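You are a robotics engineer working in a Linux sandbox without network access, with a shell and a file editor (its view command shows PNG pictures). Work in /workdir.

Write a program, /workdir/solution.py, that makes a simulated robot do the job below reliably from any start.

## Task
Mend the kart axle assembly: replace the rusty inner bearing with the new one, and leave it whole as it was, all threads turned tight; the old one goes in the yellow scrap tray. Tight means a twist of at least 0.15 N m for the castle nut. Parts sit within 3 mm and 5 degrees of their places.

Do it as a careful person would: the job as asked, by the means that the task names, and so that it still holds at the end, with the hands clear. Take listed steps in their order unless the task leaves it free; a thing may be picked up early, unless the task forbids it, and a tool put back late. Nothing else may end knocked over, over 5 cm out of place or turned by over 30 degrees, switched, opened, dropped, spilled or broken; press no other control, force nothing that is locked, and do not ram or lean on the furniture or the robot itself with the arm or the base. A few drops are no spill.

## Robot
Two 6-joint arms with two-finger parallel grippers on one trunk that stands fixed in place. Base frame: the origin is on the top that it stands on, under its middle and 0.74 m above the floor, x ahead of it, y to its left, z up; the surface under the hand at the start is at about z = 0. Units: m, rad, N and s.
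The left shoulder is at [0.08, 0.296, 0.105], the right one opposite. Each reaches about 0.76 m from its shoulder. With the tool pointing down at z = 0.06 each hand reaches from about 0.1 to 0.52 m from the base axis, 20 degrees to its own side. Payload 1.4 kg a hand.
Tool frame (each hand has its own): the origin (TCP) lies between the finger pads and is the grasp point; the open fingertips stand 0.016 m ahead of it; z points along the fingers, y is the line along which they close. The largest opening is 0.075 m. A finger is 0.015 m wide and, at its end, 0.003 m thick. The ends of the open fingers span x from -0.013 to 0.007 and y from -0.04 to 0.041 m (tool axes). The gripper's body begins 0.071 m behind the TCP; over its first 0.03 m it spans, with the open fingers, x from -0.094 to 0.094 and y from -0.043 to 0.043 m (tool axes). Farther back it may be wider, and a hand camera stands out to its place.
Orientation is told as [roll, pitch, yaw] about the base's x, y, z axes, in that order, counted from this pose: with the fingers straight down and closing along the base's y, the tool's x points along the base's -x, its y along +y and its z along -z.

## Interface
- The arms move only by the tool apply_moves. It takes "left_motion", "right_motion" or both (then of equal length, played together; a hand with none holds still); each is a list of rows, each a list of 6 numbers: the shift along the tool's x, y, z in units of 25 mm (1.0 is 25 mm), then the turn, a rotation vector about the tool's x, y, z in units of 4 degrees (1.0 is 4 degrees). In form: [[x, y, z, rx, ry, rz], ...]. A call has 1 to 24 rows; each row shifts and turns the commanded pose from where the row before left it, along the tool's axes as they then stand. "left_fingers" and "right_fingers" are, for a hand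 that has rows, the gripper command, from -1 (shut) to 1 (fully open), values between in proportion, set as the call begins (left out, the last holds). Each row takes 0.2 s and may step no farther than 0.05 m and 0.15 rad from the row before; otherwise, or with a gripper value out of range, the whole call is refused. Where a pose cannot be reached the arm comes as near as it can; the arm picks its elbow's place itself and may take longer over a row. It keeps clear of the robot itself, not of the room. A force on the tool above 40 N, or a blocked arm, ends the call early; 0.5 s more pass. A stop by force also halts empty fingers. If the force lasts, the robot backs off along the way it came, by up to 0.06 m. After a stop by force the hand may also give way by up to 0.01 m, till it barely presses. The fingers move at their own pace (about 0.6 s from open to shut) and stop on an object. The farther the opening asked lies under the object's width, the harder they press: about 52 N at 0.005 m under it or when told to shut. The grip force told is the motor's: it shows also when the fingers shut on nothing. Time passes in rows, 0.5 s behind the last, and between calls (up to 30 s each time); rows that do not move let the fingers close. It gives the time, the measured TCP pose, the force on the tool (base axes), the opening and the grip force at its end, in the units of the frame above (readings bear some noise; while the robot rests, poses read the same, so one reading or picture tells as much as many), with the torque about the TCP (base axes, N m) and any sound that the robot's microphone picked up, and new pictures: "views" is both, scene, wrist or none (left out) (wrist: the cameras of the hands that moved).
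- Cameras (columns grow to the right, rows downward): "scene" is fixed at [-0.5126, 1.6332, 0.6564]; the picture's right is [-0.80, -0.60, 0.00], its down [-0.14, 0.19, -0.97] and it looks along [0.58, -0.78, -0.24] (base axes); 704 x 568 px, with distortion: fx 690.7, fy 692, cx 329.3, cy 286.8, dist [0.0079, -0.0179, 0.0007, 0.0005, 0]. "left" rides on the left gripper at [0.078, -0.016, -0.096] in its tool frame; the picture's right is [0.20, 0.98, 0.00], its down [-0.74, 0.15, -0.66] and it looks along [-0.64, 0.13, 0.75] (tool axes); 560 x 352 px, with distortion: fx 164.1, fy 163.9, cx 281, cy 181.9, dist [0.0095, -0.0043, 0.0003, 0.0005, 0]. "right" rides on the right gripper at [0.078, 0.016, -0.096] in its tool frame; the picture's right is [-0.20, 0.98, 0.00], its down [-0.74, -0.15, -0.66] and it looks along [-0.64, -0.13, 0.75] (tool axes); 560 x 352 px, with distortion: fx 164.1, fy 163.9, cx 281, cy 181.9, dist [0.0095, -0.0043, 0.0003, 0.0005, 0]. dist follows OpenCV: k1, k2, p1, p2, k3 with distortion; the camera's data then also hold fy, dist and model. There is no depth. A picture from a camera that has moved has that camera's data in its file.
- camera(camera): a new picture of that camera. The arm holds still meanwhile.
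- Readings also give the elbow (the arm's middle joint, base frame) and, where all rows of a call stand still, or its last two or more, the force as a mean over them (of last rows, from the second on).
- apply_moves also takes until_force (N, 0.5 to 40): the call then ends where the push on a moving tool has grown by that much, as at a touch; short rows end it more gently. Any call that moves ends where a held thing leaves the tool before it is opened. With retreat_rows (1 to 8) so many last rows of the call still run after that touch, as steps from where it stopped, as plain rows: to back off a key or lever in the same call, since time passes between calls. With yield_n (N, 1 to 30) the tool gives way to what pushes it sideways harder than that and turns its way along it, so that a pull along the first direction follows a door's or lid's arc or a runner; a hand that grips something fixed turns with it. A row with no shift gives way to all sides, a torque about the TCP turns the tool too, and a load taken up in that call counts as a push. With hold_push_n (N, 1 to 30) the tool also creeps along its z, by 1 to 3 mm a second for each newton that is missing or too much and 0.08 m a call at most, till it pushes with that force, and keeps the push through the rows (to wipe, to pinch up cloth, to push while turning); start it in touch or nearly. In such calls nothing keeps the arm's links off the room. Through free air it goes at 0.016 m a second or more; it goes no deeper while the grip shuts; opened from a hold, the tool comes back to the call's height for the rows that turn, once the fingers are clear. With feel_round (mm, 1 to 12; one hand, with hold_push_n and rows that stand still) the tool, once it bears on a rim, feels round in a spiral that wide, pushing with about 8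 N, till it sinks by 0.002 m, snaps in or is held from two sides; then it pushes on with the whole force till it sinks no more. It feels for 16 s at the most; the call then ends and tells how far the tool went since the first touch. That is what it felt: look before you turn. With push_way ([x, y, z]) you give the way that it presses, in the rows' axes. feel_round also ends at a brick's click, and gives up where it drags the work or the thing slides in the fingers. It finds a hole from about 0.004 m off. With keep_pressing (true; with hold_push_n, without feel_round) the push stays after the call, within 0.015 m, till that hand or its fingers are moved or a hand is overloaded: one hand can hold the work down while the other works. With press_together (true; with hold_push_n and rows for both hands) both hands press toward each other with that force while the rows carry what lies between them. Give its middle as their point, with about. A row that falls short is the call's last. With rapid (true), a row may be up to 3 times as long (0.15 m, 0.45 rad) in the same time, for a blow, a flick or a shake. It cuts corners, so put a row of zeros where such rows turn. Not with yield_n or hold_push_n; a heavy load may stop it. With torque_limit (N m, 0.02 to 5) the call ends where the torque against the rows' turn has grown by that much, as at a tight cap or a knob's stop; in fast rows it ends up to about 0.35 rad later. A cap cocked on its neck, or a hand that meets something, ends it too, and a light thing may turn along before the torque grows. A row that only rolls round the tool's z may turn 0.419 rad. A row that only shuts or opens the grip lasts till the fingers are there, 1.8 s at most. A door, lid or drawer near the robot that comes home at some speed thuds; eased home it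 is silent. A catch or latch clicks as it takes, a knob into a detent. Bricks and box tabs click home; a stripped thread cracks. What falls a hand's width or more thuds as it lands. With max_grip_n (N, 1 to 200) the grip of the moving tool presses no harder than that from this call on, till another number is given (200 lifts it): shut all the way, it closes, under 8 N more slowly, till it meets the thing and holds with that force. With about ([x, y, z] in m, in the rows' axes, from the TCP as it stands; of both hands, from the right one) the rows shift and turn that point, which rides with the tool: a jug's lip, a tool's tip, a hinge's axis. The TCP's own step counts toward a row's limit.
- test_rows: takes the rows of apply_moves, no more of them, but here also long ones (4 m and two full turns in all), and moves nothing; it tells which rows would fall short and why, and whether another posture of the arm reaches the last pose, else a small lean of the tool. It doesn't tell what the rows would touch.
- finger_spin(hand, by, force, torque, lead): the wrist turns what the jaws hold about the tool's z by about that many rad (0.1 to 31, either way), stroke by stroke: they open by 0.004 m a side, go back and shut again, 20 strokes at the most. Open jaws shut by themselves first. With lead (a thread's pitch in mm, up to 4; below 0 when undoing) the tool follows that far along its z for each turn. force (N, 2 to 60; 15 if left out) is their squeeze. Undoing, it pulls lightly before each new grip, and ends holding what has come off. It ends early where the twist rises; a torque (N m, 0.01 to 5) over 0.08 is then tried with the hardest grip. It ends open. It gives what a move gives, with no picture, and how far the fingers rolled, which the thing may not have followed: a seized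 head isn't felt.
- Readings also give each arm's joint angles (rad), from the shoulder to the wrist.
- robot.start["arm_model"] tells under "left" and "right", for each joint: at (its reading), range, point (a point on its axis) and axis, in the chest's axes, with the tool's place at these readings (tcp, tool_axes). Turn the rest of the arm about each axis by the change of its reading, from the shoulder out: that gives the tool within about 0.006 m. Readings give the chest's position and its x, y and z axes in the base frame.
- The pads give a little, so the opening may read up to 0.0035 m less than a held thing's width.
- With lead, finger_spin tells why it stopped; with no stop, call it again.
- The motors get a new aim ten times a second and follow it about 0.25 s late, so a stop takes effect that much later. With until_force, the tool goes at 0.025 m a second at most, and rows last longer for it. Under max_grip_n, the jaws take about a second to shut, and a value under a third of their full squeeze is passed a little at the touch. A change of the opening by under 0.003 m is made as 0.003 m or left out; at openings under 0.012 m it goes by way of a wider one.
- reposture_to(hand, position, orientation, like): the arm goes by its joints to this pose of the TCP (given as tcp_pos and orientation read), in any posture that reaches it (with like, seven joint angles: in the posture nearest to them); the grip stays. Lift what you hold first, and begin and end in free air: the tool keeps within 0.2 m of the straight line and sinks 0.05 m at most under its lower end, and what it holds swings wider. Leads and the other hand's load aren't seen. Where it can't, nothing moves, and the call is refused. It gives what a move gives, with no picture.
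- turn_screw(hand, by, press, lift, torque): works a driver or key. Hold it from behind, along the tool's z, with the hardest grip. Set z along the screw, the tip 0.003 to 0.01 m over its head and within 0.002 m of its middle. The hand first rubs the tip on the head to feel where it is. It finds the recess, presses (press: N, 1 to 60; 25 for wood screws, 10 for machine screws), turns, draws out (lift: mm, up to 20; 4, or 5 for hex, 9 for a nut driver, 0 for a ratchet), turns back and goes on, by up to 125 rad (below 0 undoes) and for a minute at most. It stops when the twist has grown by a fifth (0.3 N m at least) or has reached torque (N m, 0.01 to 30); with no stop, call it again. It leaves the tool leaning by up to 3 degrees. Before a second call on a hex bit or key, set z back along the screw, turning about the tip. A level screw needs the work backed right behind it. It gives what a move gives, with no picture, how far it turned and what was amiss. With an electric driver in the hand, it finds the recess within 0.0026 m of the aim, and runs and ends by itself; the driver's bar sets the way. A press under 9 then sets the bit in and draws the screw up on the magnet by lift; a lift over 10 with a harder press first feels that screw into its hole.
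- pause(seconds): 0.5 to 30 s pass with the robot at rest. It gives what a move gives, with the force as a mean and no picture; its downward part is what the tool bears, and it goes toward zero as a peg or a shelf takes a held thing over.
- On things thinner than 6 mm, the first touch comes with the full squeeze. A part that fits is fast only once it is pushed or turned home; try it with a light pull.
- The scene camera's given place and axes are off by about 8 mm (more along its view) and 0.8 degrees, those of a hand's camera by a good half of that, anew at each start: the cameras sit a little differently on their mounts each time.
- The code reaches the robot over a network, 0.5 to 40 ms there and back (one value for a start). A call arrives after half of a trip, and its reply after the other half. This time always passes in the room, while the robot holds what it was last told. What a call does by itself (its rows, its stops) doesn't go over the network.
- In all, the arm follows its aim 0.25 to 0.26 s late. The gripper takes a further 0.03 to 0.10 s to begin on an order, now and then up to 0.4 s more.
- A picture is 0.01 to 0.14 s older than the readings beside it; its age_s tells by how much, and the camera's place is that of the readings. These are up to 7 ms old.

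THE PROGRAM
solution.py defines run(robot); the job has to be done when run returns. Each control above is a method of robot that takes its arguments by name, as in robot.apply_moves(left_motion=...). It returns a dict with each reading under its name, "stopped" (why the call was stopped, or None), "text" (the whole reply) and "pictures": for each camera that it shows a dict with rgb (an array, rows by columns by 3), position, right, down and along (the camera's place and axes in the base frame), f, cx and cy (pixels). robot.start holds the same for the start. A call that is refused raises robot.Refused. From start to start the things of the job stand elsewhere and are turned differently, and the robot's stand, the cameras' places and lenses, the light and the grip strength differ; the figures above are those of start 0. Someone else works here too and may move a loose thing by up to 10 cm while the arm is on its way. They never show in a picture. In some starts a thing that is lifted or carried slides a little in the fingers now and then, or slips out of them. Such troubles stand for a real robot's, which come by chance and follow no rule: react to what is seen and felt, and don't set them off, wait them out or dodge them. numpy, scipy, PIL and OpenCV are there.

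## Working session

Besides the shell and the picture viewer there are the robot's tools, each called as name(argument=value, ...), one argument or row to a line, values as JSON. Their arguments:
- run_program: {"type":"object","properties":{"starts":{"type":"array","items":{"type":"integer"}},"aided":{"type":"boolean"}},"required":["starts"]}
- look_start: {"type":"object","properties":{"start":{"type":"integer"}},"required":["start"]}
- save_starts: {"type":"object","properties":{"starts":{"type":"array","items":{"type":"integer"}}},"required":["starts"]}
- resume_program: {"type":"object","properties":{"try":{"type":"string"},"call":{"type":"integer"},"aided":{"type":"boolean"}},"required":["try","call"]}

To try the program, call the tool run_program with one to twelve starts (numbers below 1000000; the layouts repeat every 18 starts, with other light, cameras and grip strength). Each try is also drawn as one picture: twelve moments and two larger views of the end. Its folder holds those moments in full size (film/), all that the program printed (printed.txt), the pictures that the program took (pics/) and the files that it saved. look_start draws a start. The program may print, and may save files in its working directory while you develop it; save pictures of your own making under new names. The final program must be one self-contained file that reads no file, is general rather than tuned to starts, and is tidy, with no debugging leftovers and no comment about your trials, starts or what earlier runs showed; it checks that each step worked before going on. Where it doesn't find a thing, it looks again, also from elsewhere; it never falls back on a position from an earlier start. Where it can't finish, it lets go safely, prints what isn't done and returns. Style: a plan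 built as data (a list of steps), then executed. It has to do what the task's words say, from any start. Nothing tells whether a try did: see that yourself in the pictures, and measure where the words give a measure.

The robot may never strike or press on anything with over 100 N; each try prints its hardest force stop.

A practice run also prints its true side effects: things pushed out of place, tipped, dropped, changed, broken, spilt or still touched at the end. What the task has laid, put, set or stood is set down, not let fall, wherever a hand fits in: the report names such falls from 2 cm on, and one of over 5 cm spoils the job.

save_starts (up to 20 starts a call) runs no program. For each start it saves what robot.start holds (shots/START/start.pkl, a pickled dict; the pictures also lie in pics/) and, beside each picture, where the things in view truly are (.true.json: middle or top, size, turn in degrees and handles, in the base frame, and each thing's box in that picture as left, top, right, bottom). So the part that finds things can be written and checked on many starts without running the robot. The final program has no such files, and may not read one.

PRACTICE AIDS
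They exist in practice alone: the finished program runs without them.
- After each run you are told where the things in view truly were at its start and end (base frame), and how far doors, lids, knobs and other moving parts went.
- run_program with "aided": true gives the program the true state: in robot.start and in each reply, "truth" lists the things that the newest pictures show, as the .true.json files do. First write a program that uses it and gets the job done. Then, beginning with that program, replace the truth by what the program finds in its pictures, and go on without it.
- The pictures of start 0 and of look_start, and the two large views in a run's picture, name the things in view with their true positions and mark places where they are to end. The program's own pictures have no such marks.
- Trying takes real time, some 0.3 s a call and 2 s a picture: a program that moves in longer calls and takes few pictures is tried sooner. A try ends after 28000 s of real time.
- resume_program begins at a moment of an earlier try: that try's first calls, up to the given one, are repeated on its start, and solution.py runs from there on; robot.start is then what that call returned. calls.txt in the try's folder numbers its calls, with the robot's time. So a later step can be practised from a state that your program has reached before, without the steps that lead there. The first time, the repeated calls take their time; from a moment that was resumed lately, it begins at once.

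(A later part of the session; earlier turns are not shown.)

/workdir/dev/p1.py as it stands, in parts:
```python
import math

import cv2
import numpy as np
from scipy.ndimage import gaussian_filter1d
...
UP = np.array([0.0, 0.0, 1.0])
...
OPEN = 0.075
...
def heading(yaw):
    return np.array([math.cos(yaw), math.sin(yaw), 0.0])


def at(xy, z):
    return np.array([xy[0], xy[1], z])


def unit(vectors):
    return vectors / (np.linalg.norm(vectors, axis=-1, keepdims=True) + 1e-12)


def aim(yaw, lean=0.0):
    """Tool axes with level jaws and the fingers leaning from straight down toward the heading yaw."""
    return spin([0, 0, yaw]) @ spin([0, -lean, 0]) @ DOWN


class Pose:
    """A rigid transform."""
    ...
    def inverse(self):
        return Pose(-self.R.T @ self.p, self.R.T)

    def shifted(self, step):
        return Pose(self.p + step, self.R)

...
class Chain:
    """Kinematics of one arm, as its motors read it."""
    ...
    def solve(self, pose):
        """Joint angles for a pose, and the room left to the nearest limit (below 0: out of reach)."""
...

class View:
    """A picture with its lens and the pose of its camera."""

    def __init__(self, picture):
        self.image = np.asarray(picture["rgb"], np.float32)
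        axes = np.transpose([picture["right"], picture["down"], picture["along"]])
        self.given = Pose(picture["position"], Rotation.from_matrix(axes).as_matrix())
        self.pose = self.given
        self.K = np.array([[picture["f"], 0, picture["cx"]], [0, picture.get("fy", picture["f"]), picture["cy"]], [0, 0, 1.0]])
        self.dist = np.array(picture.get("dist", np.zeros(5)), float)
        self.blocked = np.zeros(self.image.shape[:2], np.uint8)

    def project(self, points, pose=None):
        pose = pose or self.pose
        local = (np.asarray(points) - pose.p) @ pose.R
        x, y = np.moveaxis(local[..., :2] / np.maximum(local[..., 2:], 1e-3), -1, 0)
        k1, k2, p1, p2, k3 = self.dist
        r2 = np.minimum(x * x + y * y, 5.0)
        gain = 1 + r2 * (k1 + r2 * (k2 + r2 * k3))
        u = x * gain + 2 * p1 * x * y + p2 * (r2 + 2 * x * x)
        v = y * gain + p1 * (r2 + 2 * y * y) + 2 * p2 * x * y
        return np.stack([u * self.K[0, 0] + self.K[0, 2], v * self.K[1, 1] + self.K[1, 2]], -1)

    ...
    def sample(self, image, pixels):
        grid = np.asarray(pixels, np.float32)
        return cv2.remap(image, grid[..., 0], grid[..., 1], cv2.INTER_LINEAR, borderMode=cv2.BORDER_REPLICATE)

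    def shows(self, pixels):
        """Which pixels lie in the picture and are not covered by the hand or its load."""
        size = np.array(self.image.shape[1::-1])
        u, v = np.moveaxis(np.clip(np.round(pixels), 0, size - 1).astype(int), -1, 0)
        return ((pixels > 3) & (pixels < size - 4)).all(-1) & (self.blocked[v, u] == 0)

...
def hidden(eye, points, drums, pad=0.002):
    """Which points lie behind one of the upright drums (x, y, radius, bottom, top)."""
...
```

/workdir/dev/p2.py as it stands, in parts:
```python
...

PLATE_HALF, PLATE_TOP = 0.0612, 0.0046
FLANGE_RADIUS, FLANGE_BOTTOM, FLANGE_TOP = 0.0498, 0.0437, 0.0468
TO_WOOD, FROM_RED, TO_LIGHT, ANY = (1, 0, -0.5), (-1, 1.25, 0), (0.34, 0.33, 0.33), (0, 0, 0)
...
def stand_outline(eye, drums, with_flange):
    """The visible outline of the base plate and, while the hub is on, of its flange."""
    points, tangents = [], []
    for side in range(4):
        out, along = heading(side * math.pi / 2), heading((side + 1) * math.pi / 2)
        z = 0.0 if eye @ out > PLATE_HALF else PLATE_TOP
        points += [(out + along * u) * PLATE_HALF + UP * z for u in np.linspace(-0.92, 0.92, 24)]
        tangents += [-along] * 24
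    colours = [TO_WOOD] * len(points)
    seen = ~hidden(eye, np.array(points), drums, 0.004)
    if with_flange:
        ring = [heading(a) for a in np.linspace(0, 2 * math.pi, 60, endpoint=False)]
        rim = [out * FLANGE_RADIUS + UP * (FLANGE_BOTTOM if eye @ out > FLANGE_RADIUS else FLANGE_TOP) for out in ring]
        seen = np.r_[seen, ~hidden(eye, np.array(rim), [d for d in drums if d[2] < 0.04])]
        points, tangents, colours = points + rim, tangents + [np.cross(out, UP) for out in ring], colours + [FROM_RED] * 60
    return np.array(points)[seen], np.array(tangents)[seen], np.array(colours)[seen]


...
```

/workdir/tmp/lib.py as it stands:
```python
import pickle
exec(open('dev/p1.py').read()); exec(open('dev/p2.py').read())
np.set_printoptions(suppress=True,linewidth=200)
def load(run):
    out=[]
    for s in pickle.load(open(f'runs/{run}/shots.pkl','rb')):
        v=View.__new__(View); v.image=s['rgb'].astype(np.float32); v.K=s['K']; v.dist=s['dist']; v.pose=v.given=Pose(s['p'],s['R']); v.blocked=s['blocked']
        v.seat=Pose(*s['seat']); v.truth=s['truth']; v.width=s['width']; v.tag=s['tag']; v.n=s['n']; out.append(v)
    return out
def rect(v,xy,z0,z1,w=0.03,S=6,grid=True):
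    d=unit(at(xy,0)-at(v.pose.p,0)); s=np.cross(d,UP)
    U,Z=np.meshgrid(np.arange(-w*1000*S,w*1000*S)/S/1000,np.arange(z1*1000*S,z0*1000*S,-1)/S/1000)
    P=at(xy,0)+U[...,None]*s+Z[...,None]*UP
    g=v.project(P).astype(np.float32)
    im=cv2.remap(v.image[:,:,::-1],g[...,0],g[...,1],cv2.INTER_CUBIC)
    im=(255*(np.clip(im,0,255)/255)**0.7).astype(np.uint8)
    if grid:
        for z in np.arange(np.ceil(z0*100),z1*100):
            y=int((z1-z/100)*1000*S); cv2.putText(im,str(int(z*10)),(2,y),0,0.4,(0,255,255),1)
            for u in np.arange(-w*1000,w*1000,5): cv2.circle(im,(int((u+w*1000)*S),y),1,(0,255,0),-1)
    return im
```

View /workdir/tmp/s.png

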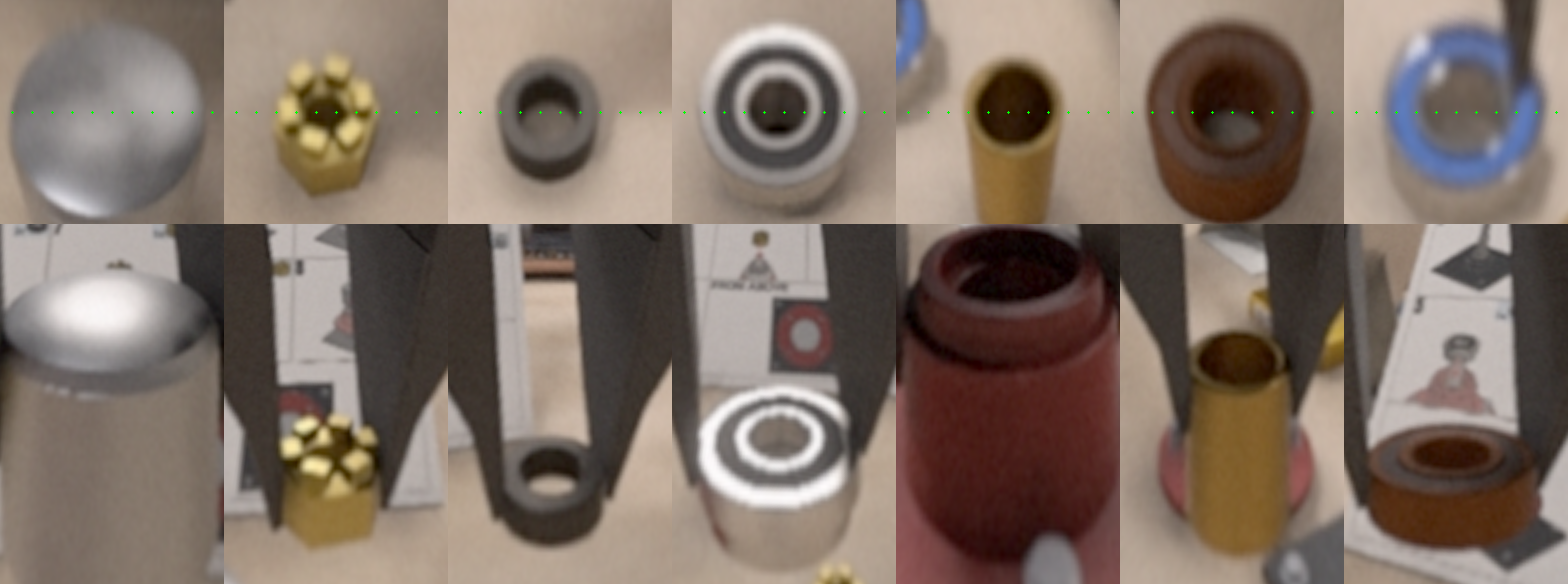

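```bash
cd /workdir && cat > dev/p2b.py <<'E'


# ---------------------------------------------------------------- the parts

@dataclass(eq=False)
class Part:
    """A round part. Lengths are in m, heights count from its bottom."""

    name: str
    steps: list     # (radius, bottom, top) of each step of its outside
    rings: list     # radii of further circles on its top
    colour: str
    patch: tuple    # (radius, height) of a circle that shows this colour
    seat: float     # height of its bottom on the axle
    hold: float     # height of the fingertips that hold it
    width: float    # what the opening reads then
    gap: float      # opening with which the fingers come and go
    lean: float = 0.3

    @property
    def radius(self):
        return max(step[0] for step in self.steps)

    @property
    def height(self):
        return self.steps[-1][2]

    def drums(self, p):
        return [(p[0], p[1], radius, p[2] + bottom, p[2] + top) for radius, bottom, top in self.steps]

    def outline(self, eye):
        """Points and tangents of the edges that show from an eye in the part's own frame."""
        points, tangents = [], []
        for radius, z in [(s[0], z) for s in self.steps for z in s[1:]] + [(r, self.height) for r in self.rings]:
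            out = circle(1.0, 0.0, int(12 + 1000 * radius))
            points.append(out * radius + UP * z)
            tangents.append(np.cross(UP, out))
        for radius, bottom, top in self.steps:
            for sign in (-1, 1):
                angle = bearing(eye) + sign * math.acos(min(1.0, radius / math.hypot(*eye[:2])))
                z = np.arange(bottom + 0.002, top - 0.001, 0.004)
                points.append(heading(angle) * radius + z[:, None] * UP)
                tangents.append(np.tile(UP, (len(z), 1)))
        points, tangents = np.vstack(points), np.vstack(tangents)
        seen = ~hidden(eye, points, self.drums((0, 0, 0)), -0.0004)
        return points[seen], tangents[seen]


CAP = Part("dust cap", [(0.0257, 0, 0.043)], [], "grey", (0.014, 0.048), 0.085, 0.018, 0.0503, OPEN)
NUT = Part("castle nut", [(0.0128, 0, 0.0095), (0.0118, 0.0095, 0.015)], [], "brass", (0.009, 0.01), 0.111, 0.0, 0.023, 0.04)
COLLAR = Part("collar", [(0.0127, 0, 0.009)], [0.008], "black", (0.0103, 0.009), 0.101, 0.001, 0.024, 0.04)
OUTER = Part("outer bearing", [(0.0162, 0, 0.008), (0.02, 0.008, 0.016)], [0.016, 0.0107, 0.0076], "black", (0.0133, 0.016), 0.085, 0.009, 0.038, 0.054)
HUB = Part("hub", [(0.051, 0.006, 0.012), (0.026, 0.012, 0.047), (0.023, 0.047, 0.055)], [0.017], "red", (0.045, 0.012), 0.038, 0.034, 0.0506, 0.062)
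SPACER = Part("spacer", [(0.0126, 0, 0.0365)], [0.0102], "brass", (0.006, 0.018), 0.048, 0.021, 0.0239, 0.04)
OLD = Part("rusty bearing", [(0.021, 0, 0.012)], [0.019, 0.0127, 0.0102], "rust", (0.019, 0.007), 0.036, 0.001, 0.04, 0.056, 0.5)
NEW = Part("new bearing", [(0.021, 0, 0.012)], [0.0188, 0.0124], "blue", (0.0156, 0.012), 0.036, 0.001, 0.04, 0.056, 0.5)


def agreement(view, part, pose, shifts, softness, covers=()):
    """How well the picture's edges agree with a part's outline at a pose, for each of several shifts (1 at best)."""
    points, tangents = part.outline(pose.inverse()(view.pose.p))
    points, tangents = pose(points), tangents @ pose.R.T
    pixels, normals = view.normals(points, tangents)
    keep = view.shows(pixels) & ~hidden(view.pose.p, points, covers, 0.001)
    if keep.sum() < max(12, 0.3 * len(keep)):
        return np.zeros(len(shifts))
    xx, xy, yy = np.moveaxis(view.sample(view.slopes, view.project(points[keep] + shifts[:, None])), -1, 0)
    u, v = normals[keep].T
    across = xx * u * u + 2 * xy * u * v + yy * v * v
    return ((2 * across - xx - yy) / np.sqrt((xx + yy + 1e-6) * (xx + yy + softness ** 2))).mean(1)


def lattice(reach, step, *axes):
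    """Shifts on a grid along some axes."""
    line = np.arange(-round(reach / step), round(reach / step) + 1) * step
    return np.stack(np.meshgrid(*[line] * len(axes)), -1).reshape(-1, len(axes)) @ np.array(axes, float)


def fit_part(view, part, pose, reach, axes, covers=()):
    """Shifts a part along some axes to where the picture shows it; gives its pose and the agreement there."""
    for span, step, softness in ((reach, 0.001, 0.04), (0.0015, 0.00025, 0.15)):
        shifts = lattice(span, step, *axes)
        pose = pose.shifted(shifts[agreement(view, part, pose, shifts, softness, covers).argmax()])
    return pose, agreement(view, part, pose, np.zeros((1, 3)), 0.04, covers)[0]
E
python3 - <<'E'
s=open('/workdir/dev/p1.py').read()
s=s.replace("import math\n","import math\nfrom dataclasses import dataclass\nfrom functools import cached_property\n",1)
s=s.replace('''def at(xy, z):''','''def bearing(vector):
    return math.atan2(vector[1], vector[0])


def circle(radius, z, count):
    angles = np.arange(count) * 2 * math.pi / count
    return np.c_[radius * np.cos(angles), radius * np.sin(angles), np.full(count, z)]


def at(xy, z):''')
s=s.replace('''    def project(self, points, pose=None):''','''    @cached_property
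    def slopes(self):
        """Products of the picture's relative slopes (uu, uv, vv), averaged over its colours."""
        du, dv = np.gradient(cv2.GaussianBlur(np.log(self.image + 25), (0, 0), 0.6), axis=(1, 0))
        return np.dstack([(du * du).mean(2), (du * dv).mean(2), (dv * dv).mean(2)])

    def project(self, points, pose=None):''')
open('/workdir/dev/p1.py','w').write(s)
s=open('/workdir/tmp/lib.py').read()
s=s.replace("exec(open('dev/p2.py').read())","exec(open('dev/p2.py').read()); exec(open('dev/p2b.py').read())")
s+='''
NAMES={'dust cap':CAP,'castle nut':NUT,'axle collar':COLLAR,'flanged outer bearing':OUTER,'kart hub':HUB,'bearing spacer tube':SPACER,'rusty inner bearing':OLD,'new bearing':NEW}
def truths(v,H):
    return {NAMES[t['name']]:(at(np.array(t['centre'])-H,t['foot_top_z'][0]),t['tilt']) for t in v.truth if t['name'] in NAMES and 'centre' in t}
def overlay(v,part,pose,w=45,S=3,label=''):
    P,_=part.outline(pose.inverse()(v.pose.p)); px=v.project(pose(P)); c=np.clip(px.mean(0),0,[559,351]).astype(int)
    im=cv2.copyMakeBorder((255*(v.image[:,:,::-1]/255)**0.7).astype(np.uint8),w,w,w,w,0)[c[1]:c[1]+2*w,c[0]:c[0]+2*w]
    im=cv2.resize(im,None,fx=S,fy=S,interpolation=cv2.INTER_CUBIC)
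    for p in px: cv2.circle(im,tuple(((p-c+w+.5)*S).astype(int)),1,(0,255,0),-1)
    cv2.putText(im,label,(3,12),0,0.42,(0,255,255),1); return im
def tile(ims,cols,out='tmp/s.png'):
    while len(ims)%cols: ims.append(np.zeros_like(ims[0]))
    cv2.imwrite(out,np.vstack([np.hstack(ims[i:i+cols]) for i in range(0,len(ims),cols)]))
'''
open('/workdir/tmp/lib.py','w').write(s)
E
cat > tmp/b1.py <<'E'
exec(open('tmp/lib.py').read())
from scipy.optimize import least_squares
V=load('015_start1'); H=np.array([0.265,-0.07,0])
# triangulate each resting part from the survey pictures, in the frame of the present calibration
S=[v for v in V if v.tag=='survey']
for part in NAMES.values():
    sh=lattice(0.007,0.0005,(1,0,0),(0,1,0),(0,0,1)); tot=0; n=0
    for v in S:
        T=truths(v,H)
        if part in T:
            p=T[part][0]; a=np.concatenate([agreement(v,part,Pose(p-UP*0.003),s,0.1,[(0,0,0.022,0,0.125)]) for s in np.array_split(sh,4)])
            if a.max()>0.25: tot=tot+a; n+=1
    if n: print(part.name,n,np.round(p*1000),np.round((sh[tot.argmax()]-UP*0.003)*1000,1),round(tot.max()/n,2))
E
python3 tmp/b1.py
```

```text
dust cap 6 [152. -60.   0.] [-2.   0.   1.5] 0.45
castle nut 6 [  99. -131.    0.] [ -3.   1. -10.] 0.41
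collar 4 [  50. -193.    0.] [-0.5  1.  -2.5] 0.72
outer bearing 4 [   3. -133.    0.] [ 0.5  1.  -3.5] 0.58
hub 7 [-43. 121.   0.] [ 0.   0.  -2.5] 0.61
spacer 4 [-122.  -20.    0.] [ 1.  0. -3.] 0.76
rusty bearing 4 [99. 59.  0.] [-0.5  0.  -2. ] 0.69
new bearing 4 [-141.   44.    0.] [ 0.  0. -3.] 0.65
```

```bash
cd /workdir && python3 - <<'E'
s=open('dev/p2.py').read()
s=s.replace("PLATE_HALF, PLATE_TOP = 0.0612, 0.0046","PLATE_HALF, PLATE_BOTTOM, PLATE_TOP = 0.0614, 0.0027, 0.0073").replace("= 0.0498, 0.0437, 0.0468","= 0.05, 0.0466, 0.0497").replace("z = 0.0 if eye @ out > PLATE_HALF","z = PLATE_BOTTOM if eye @ out > PLATE_HALF")
open('dev/p2.py','w').write(s)
s=open('tmp/lib.py').read()
s=s.replace("v.pose=v.given=Pose(s['p'],s['R'])","v.pose=v.given=Pose(s['p']*1.0033+UP*0.0027 if int(run[:3])<=16 else s['p'],s['R'])")
open('tmp/lib.py','w').write(s)
E
cat > tmp/c1.py <<'E'
exec(open('tmp/lib.py').read())
import collections
D=collections.defaultdict(list)
for run,H in (('015_start1',[0.265,-0.07,0]),('016_start6',[0.215,-0.02,0]),('012_start13',[0.265,-0.02,0])):
  for v in load(run):
    if not (v.tag=='survey' or v.tag.startswith('parked') or (v.tag=='' and v.n<25 and v.n>8)): continue
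    L=np.log(cv2.GaussianBlur(v.image,(0,0),0.7)+8); F=np.dstack([L[...,0]-L[...,1],L[...,2]-L[...,1],L[...,1]])
    px=v.project(lattice(0.2,0.01,(1,0,0),(0,1,0))); px=px[v.shows(px)]; tab=v.sample(F,px[None])[0]; med=np.median(tab,0); F-=med
    D['table',run].append(tab-med); D['med',run].append(med[None])
    for part,(p,tilt) in truths(v,np.array(H)).items():
        if p[2]>0.002 and part not in (CAP,HUB): continue
        px=v.project(p+circle(*part.patch,16)); px=px[v.shows(px)]
        if len(px)>8: D[part.name,run].append(v.sample(F,px[None])[0])
    px=v.project(lattice(0.03,0.01,(1,0,0),(0,1,0))+[0.105,0.22,0.015]); px=px[v.shows(px)]
    if len(px)>8: D['tray',run].append(v.sample(F,px[None])[0])
for k in sorted(D):
    a=np.vstack(D[k]); print('%-14s %s %4d'%(k[0],k[1][4:],len(a)),*[np.round(np.percentile(a[:,i],[10,50,90]),2) for i in range(3)])
E
python3 tmp/c1.py
```

```text
castle nut     start1  153 [0.02 0.06 0.1 ] [-0.65 -0.5  -0.38] [-0.57 -0.25  0.11]
collar         start1   96 [-0.05 -0.03  0.01] [-0.    0.04  0.06] [-1.03 -0.69 -0.33]
dust cap       start13   57 [-0.13 -0.12 -0.1 ] [0.13 0.14 0.16] [-0.31 -0.    0.45]
dust cap       start1  233 [-0.12 -0.11 -0.1 ] [0.12 0.13 0.16] [-0.15  0.22  0.52]
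dust cap       start6   74 [-0.14 -0.12 -0.1 ] [0.14 0.15 0.18] [-0.31  0.04  0.47]
hub            start13  104 [0.02 0.37 0.52] [-0.    0.1   0.14] [-0.88 -0.6  -0.35]
hub            start1  227 [0.03 0.44 0.59] [0.02 0.1  0.14] [-1.15 -0.65 -0.4 ]
hub            start6   93 [0.01 0.38 0.51] [0.01 0.1  0.14] [-0.87 -0.61 -0.34]
med            start13    7 [0.13 0.14 0.14] [-0.17 -0.16 -0.16] [4.98 5.1  5.15]
med            start1   21 [0.14 0.15 0.15] [-0.14 -0.14 -0.13] [4.67 4.89 4.98]
med            start6    8 [0.18 0.18 0.18] [-0.19 -0.19 -0.18] [4.94 5.04 5.1 ]
new bearing    start13   96 [-0.47 -0.21 -0.14] [0.27 0.4  0.66] [-0.82 -0.51 -0.19]
new bearing    start1  139 [-0.47 -0.32 -0.21] [0.41 0.56 0.68] [-0.51 -0.35 -0.17]
new bearing    start6   59 [-0.56 -0.47 -0.36] [0.57 0.67 0.71] [-0.58 -0.48 -0.39]
outer bearing  start1   96 [-0.1  -0.09 -0.06] [0.1  0.12 0.15] [-1.   -0.76 -0.41]
rusty bearing  start1  112 [0.08 0.23 0.47] [-0.41 -0.11 -0.04] [-1.44 -0.92 -0.63]
spacer         start1   80 [0.12 0.22 0.26] [-0.74 -0.62 -0.41] [-1.39 -0.56 -0.27]
table          start13 8957 [-0.03  0.    0.06] [-0.04  0.    0.11] [-0.75  0.    0.19]
table          start1 22054 [-0.07  0.    0.17] [-0.03  0.    0.12] [-0.81  0.    0.2 ]
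table          start6 9532 [-0.05  0.    0.1 ] [-0.03  0.    0.12] [-0.74  0.    0.19]
tray           start13  179 [0.1  0.11 0.12] [-0.93 -0.81 -0.67] [-0.27 -0.08  0.07]
tray           start1  580 [0.09 0.1  0.19] [-0.97 -0.79 -0.46] [-0.64  0.03  0.22]
tray           start6  245 [0.1  0.11 0.13] [-1.   -0.87 -0.71] [-0.2  -0.    0.12]
```

```bash
cd /workdir && python3 - <<'E'
s=open('dev/p1.py').read()
a=s.index('    @cached_property\n    def slopes'); b=s.index('    def project(self')
s=s[:a]+'''    @cached_property
    def tones(self):
        """Per pixel the logarithms of red over green, blue over green and green, each less that of the table."""
        red, green, blue = np.moveaxis(np.log(cv2.GaussianBlur(self.image, (0, 0), 0.6) + 8), -1, 0)
        tones = np.dstack([red - green, blue - green, green])
        wood = (red - blue > 0.1) & (red - blue < 0.7) & (np.abs(red + blue - 2 * green) < 0.2) & (green > np.median(green) - 0.3)
        return tones - np.median(tones[wood | ~wood.any()], axis=0)

    def coloured(self, colour):
        """The mask of one of the COLOURS."""
        low, high = np.transpose(COLOURS[colour])
        return (((self.tones > low) & (self.tones < high)).all(2) & (self.blocked == 0)).astype(np.float32)

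    def slopes(self, weights):
        """Products of the tones' slopes (uu, uv, vv), summed with these weights."""
        if weights not in self.known_slopes:
            du, dv = np.gradient(self.tones * np.float32(weights), axis=(1, 0))
            self.known_slopes[weights] = np.dstack([(du * du).sum(2), (du * dv).sum(2), (dv * dv).sum(2)])
        return self.known_slopes[weights]

'''+s[b:]
s=s.replace("        self.blocked = np.zeros(self.image.shape[:2], np.uint8)\n","        self.blocked = np.zeros(self.image.shape[:2], np.uint8)\n        self.known_slopes = {}\n")
s=s.replace('''class View:''','''# Ranges of the three tones of View.tones.
COLOURS = {"grey": [(-0.25, -0.06), (0.07, 0.28), (-0.7, 2)], "black": [(-0.22, 0.02), (-0.04, 0.25), (-4, -0.35)],
           "red": [(0.22, 2), (-0.06, 0.4), (-4, 0.3)], "blue": [(-2, -0.15), (0.28, 3), (-4, 1)],
           "brass": [(-0.1, 0.36), (-3, -0.25), (-4, 1)], "rust": [(0.08, 1), (-0.7, -0.02), (-4, -0.5)],
           "yellow": [(-0.1, 0.3), (-3, -0.42), (-4, 1)], "wood": [(-0.06, 0.09), (-0.14, 0.07), (-1.0, 0.6)]}


class View:''')
open('dev/p1.py','w').write(s)
s=open('dev/p2b.py').read()
s=s.replace("    lean: float = 0.3\n","    lean: float = 0.3\n    weights: tuple = (1, 1, 0.8)    # of the tones whose edges outline it\n").replace("view.slopes,","view.slopes(part.weights),")
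open('dev/p2b.py','w').write(s)
s=open('tmp/lib.py').read()
s=s.replace("v.seat=Pose","v.known_slopes={}; v.seat=Pose")
s+='''
RUNS=(('015_start1',[0.265,-0.07,0]),('016_start6',[0.215,-0.02,0]),('016_start1',[0.265,-0.07,0]),('013_start1',[0.265,-0.07,0]))
XY=((1,0,0),(0,1,0))
def table_cases(part,runs=RUNS,far=0.33):
    for run,H in runs:
        for v in CACHE.setdefault(run,None) or CACHE.__setitem__(run,load(run)) or CACHE[run]:
            T=truths(v,np.array(H))
            if part in T and T[part][0][2]<0.002 and T[part][1]<2 and np.linalg.norm(v.pose.p-T[part][0])<far and v.shows(v.project(T[part][0]+circle(part.radius,part.height,12))).mean()>0.9 and v.n>9 and not v.tag.startswith(('held','over','grip')):
                if not hidden(v.pose.p,T[part][0][None],[(0,0,0.05,0,0.136)]).any(): yield v,T[part][0]
CACHE={}
def errs(part,cases):
    out=[]
    for v,p in cases:
        q,a=fit_part(v,part,Pose(p+[0.002,-0.003,0]),0.012,XY); d=unit(at(p-v.pose.p,0)); e=(q.p-p)*1000; out.append([e@d,np.cross(UP,d)@e,a])
    return np.array(out)
'''
open('tmp/lib.py','w').write(s)
E
cat > tmp/c2.py <<'E'
exec(open('tmp/lib.py').read())
def rep(part,C,tag=''):
    e=errs(part,C); print('%-14s %-60s n=%d'%(part.name,tag,len(e)),'along %.1f±%.1f across %.1f±%.1f agree %.2f min %.2f'%(np.median(e[:,0]),e[:,0].std(),np.median(e[:,1]),e[:,1].std(),np.median(e[:,2]),e[:,2].min()))
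for part in NAMES.values():
    C=list(table_cases(part))
    if part is CAP:
        for w in ((1,1,0.8),(3,3,0.8),(4,4,0.3)):
            for st in ([(0.0257,0,0.043)],[(0.0257,0,0.046)],[(0.025,0,0.0475)],[(0.0257,0,0.043),(0.0235,0.043,0.048)]):
                part.weights=w; part.steps=st; rep(part,C,str((w,st)))
    elif part is NUT:
        for w in ((0,2,0),(1,2,0.2)):
            for st in ([(0.0128,0,0.0095),(0.0118,0.0095,0.015)],[(0.0128,0,0.014)],[(0.0124,0,0.013)]):
                part.weights=w; part.steps=st; rep(part,C,str((w,st)))
    else: rep(part,C)
E
python3 tmp/c2.py
```

```text
dust cap       ((1, 1, 0.8), [(0.0257, 0, 0.043)])                          n=40 along 0.8±1.7 across 0.1±0.9 agree 0.68 min 0.53
dust cap       ((1, 1, 0.8), [(0.0257, 0, 0.046)])                          n=40 along 1.2±1.4 across 0.2±0.8 agree 0.72 min 0.58
dust cap       ((1, 1, 0.8), [(0.025, 0, 0.0475)])                          n=40 along -0.6±1.2 across 0.1±0.8 agree 0.74 min 0.57
dust cap       ((1, 1, 0.8), [(0.0257, 0, 0.043), (0.0235, 0.043, 0.048)])  n=40 along 0.2±1.8 across 0.0±0.7 agree 0.65 min 0.51
dust cap       ((3, 3, 0.8), [(0.0257, 0, 0.043)])                          n=40 along 1.4±1.6 across 0.1±0.8 agree 0.70 min 0.54
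dust cap       ((3, 3, 0.8), [(0.0257, 0, 0.046)])                          n=40 along 1.3±1.4 across 0.2±0.8 agree 0.73 min 0.57
dust cap       ((3, 3, 0.8), [(0.025, 0, 0.0475)])                          n=40 along -0.7±1.2 across 0.1±0.8 agree 0.75 min 0.56
dust cap       ((3, 3, 0.8), [(0.0257, 0, 0.043), (0.0235, 0.043, 0.048)])  n=40 along -0.0±1.4 across 0.0±0.7 agree 0.71 min 0.53
dust cap       ((4, 4, 0.3), [(0.0257, 0, 0.043)])                          n=40 along 2.8±3.0 across -0.1±0.8 agree 0.55 min 0.40
dust cap       ((4, 4, 0.3), [(0.0257, 0, 0.046)])                          n=40 along 1.2±1.6 across 0.2±0.8 agree 0.58 min 0.41
dust cap       ((4, 4, 0.3), [(0.025, 0, 0.0475)])                          n=40 along -1.0±1.3 across 0.2±0.8 agree 0.59 min 0.44
dust cap       ((4, 4, 0.3), [(0.0257, 0, 0.043), (0.0235, 0.043, 0.048)])  n=40 along -0.3±1.3 across 0.2±0.7 agree 0.61 min 0.42
castle nut     ((0, 2, 0), [(0.0128, 0, 0.0095), (0.0118, 0.0095, 0.015)])  n=43 along -0.1±1.9 across 0.7±0.9 agree 0.62 min 0.50
castle nut     ((0, 2, 0), [(0.0128, 0, 0.014)])                            n=43 along -0.0±1.9 across 0.7±0.9 agree 0.68 min 0.56
castle nut     ((0, 2, 0), [(0.0124, 0, 0.013)])                            n=43 along -1.2±1.8 across 0.6±0.9 agree 0.70 min 0.56
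castle nut     ((1, 2, 0.2), [(0.0128, 0, 0.0095), (0.0118, 0.0095, 0.015)]) n=43 along -0.1±1.8 across 0.7±0.9 agree 0.63 min 0.50
castle nut     ((1, 2, 0.2), [(0.0128, 0, 0.014)])                          n=43 along -0.0±1.8 across 0.7±0.9 agree 0.68 min 0.57
castle nut     ((1, 2, 0.2), [(0.0124, 0, 0.013)])                          n=43 along -1.1±1.8 across 0.6±0.9 agree 0.69 min 0.56
collar                                                                      n=8 along -0.1±0.5 across 0.9±1.1 agree 0.84 min 0.81
outer bearing                                                               n=5 along 0.1±0.6 across 0.6±0.4 agree 0.83 min 0.77
hub                                                                         n=15 along 2.7±1.0 across -0.3±0.9 agree 0.78 min 0.66
spacer                                                                      n=5 along 0.2±0.5 across -0.2±0.5 agree 0.91 min 0.89
rusty bearing                                                               n=1 along 0.2±0.0 across 0.1±0.0 agree 0.85 min 0.85
new bearing                                                                 n=17 along -0.8±1.2 across 0.0±0.4 agree 0.88 min 0.83
```

```bash
cd /workdir && python3 - <<'E'
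s=open('dev/p2b.py').read()
s=s.replace('''[(0.0257, 0, 0.043)], [], "grey", (0.014, 0.048), 0.085, 0.018, 0.0503, OPEN)''','''[(0.0253, 0, 0.047)], [], "grey", (0.014, 0.049), 0.085, 0.018, 0.0503, OPEN, weights=(2, 2, 0.8))''')
s=s.replace('''[(0.0128, 0, 0.0095), (0.0118, 0.0095, 0.015)], [], "brass", (0.009, 0.01), 0.111, 0.0, 0.023, 0.04)''','''[(0.0127, 0, 0.0138)], [], "brass", (0.008, 0.008), 0.111, 0.0, 0.023, 0.04, weights=(1, 2, 0.2))''')
s=s.replace("(0.051, 0.006, 0.012), (0.026, 0.012, 0.047)","(0.05, 0.0086, 0.0117), (0.026, 0.0117, 0.047)")
open('dev/p2b.py','w').write(s)
E
cat > tmp/r2.py <<'E'
exec(open('tmp/lib.py').read())
st=pickle.load(open('shots/1/start.pkl','rb')); ch=Chain(st,'right'); f=at(ch.points[0],0)
def room(r,z,L,dy=0): return ch.solve(Pose(f+heading(0.8)*r+UP*z,aim(0.8+dy,L)))[1]
print('room: hub hover z=.2 / nut ends z=.145')
for r in (0.24,0.31,0.35,0.38,0.41):
    print(r,[ (L,round(room(r,0.2,L),2),round(min(room(r,0.145,L,d) for d in(-1.06,1.06)),2)) for L in (0.3,0.4,0.5)])
for L in (0.0,0.15,0.3,0.5,0.7):
    print('L',L,'rmax',[(z,max([round(r,2) for r in np.arange(0.2,0.7,0.01) if room(r,z,L)>0.05],default=0)) for z in (0.015,0.06,0.1,0.15,0.2)])
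print('rest',[(L,round(room(0.2,0.33,L),2)) for L in (0.6,0.8,1.0)])
print([ (s,[np.round(pickle.load(open(f'shots/{s}/start.pkl','rb'))[k+'_tcp_pos'],2).tolist() for k in('left','right')]) for s in (0,2,3,9,12,16,17)])
for part in (HUB,):
    C=list(table_cases(part))
    for st in ([(0.05,0.0086,0.0117)],[(0.05,0.006,0.0117)],[(0.0505,0.007,0.011)]):
        part.steps=st+part.steps[1:]; e=errs(part,C); print(st,np.median(e,0).round(2),e.std(0).round(2))
E
python3 tmp/r2.py | sed 's/np.float64//g'
```

```text
room: hub hover z=.2 / nut ends z=.145
0.24 [(0.3, (0.19), (0.25)), (0.4, (0.28), (0.28)), (0.5, (0.38), (0.3))]
0.31 [(0.3, (0.21), (0.26)), (0.4, (0.33), (0.31)), (0.5, (0.45), (0.35))]
0.35 [(0.3, (0.18), (0.23)), (0.4, (0.32), (0.29)), (0.5, (0.45), (0.34))]
0.38 [(0.3, (0.13), (0.19)), (0.4, (0.29), (0.26)), (0.5, (0.44), (0.32))]
0.41 [(0.3, (0.05), (0.13)), (0.4, (0.24), (0.2)), (0.5, (0.41), (0.27))]
L 0.0 rmax [(0.015, (0.46)), (0.06, (0.43)), (0.1, (0.4)), (0.15, (0.32)), (0.2, 0)]
L 0.15 rmax [(0.015, (0.5)), (0.06, (0.48)), (0.1, (0.46)), (0.15, (0.4)), (0.2, (0.27))]
L 0.3 rmax [(0.015, (0.53)), (0.06, (0.52)), (0.1, (0.5)), (0.15, (0.47)), (0.2, (0.41))]
L 0.5 rmax [(0.015, (0.58)), (0.06, (0.57)), (0.1, (0.55)), (0.15, (0.52)), (0.2, (0.49))]
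L 0.7 rmax [(0.015, (0.63)), (0.06, (0.62)), (0.1, (0.6)), (0.15, (0.58)), (0.2, (0.55))]
rest [(0.6, (-0.08)), (0.8, (0.14)), (1.0, (0.37))]
[(0, [[0.39, 0.22, 0.13], [0.4, -0.3, 0.12]]), (2, [[0.4, 0.3, 0.12], [0.4, -0.3, 0.12]]), (3, [[0.4, 0.3, 0.12], [0.4, -0.3, 0.12]]), (9, [[0.4, 0.3, 0.12], [0.4, -0.3, 0.12]]), (12, [[0.4, 0.3, 0.12], [0.4, -0.3, 0.12]]), (16, [[0.39, 0.22, 0.12], [0.4, -0.3, 0.12]]), (17, [[0.4, 0.3, 0.11], [0.4, -0.3, 0.12]])]
[(0.05, 0.0086, 0.0117)] [ 1.8  -0.13  0.78] [0.89 0.87 0.06]
[(0.05, 0.006, 0.0117)] [ 2.35 -0.31  0.78] [0.84 0.89 0.05]
[(0.0505, 0.007, 0.011)] [ 2.35 -0.37  0.78] [1.1  0.86 0.06]
```

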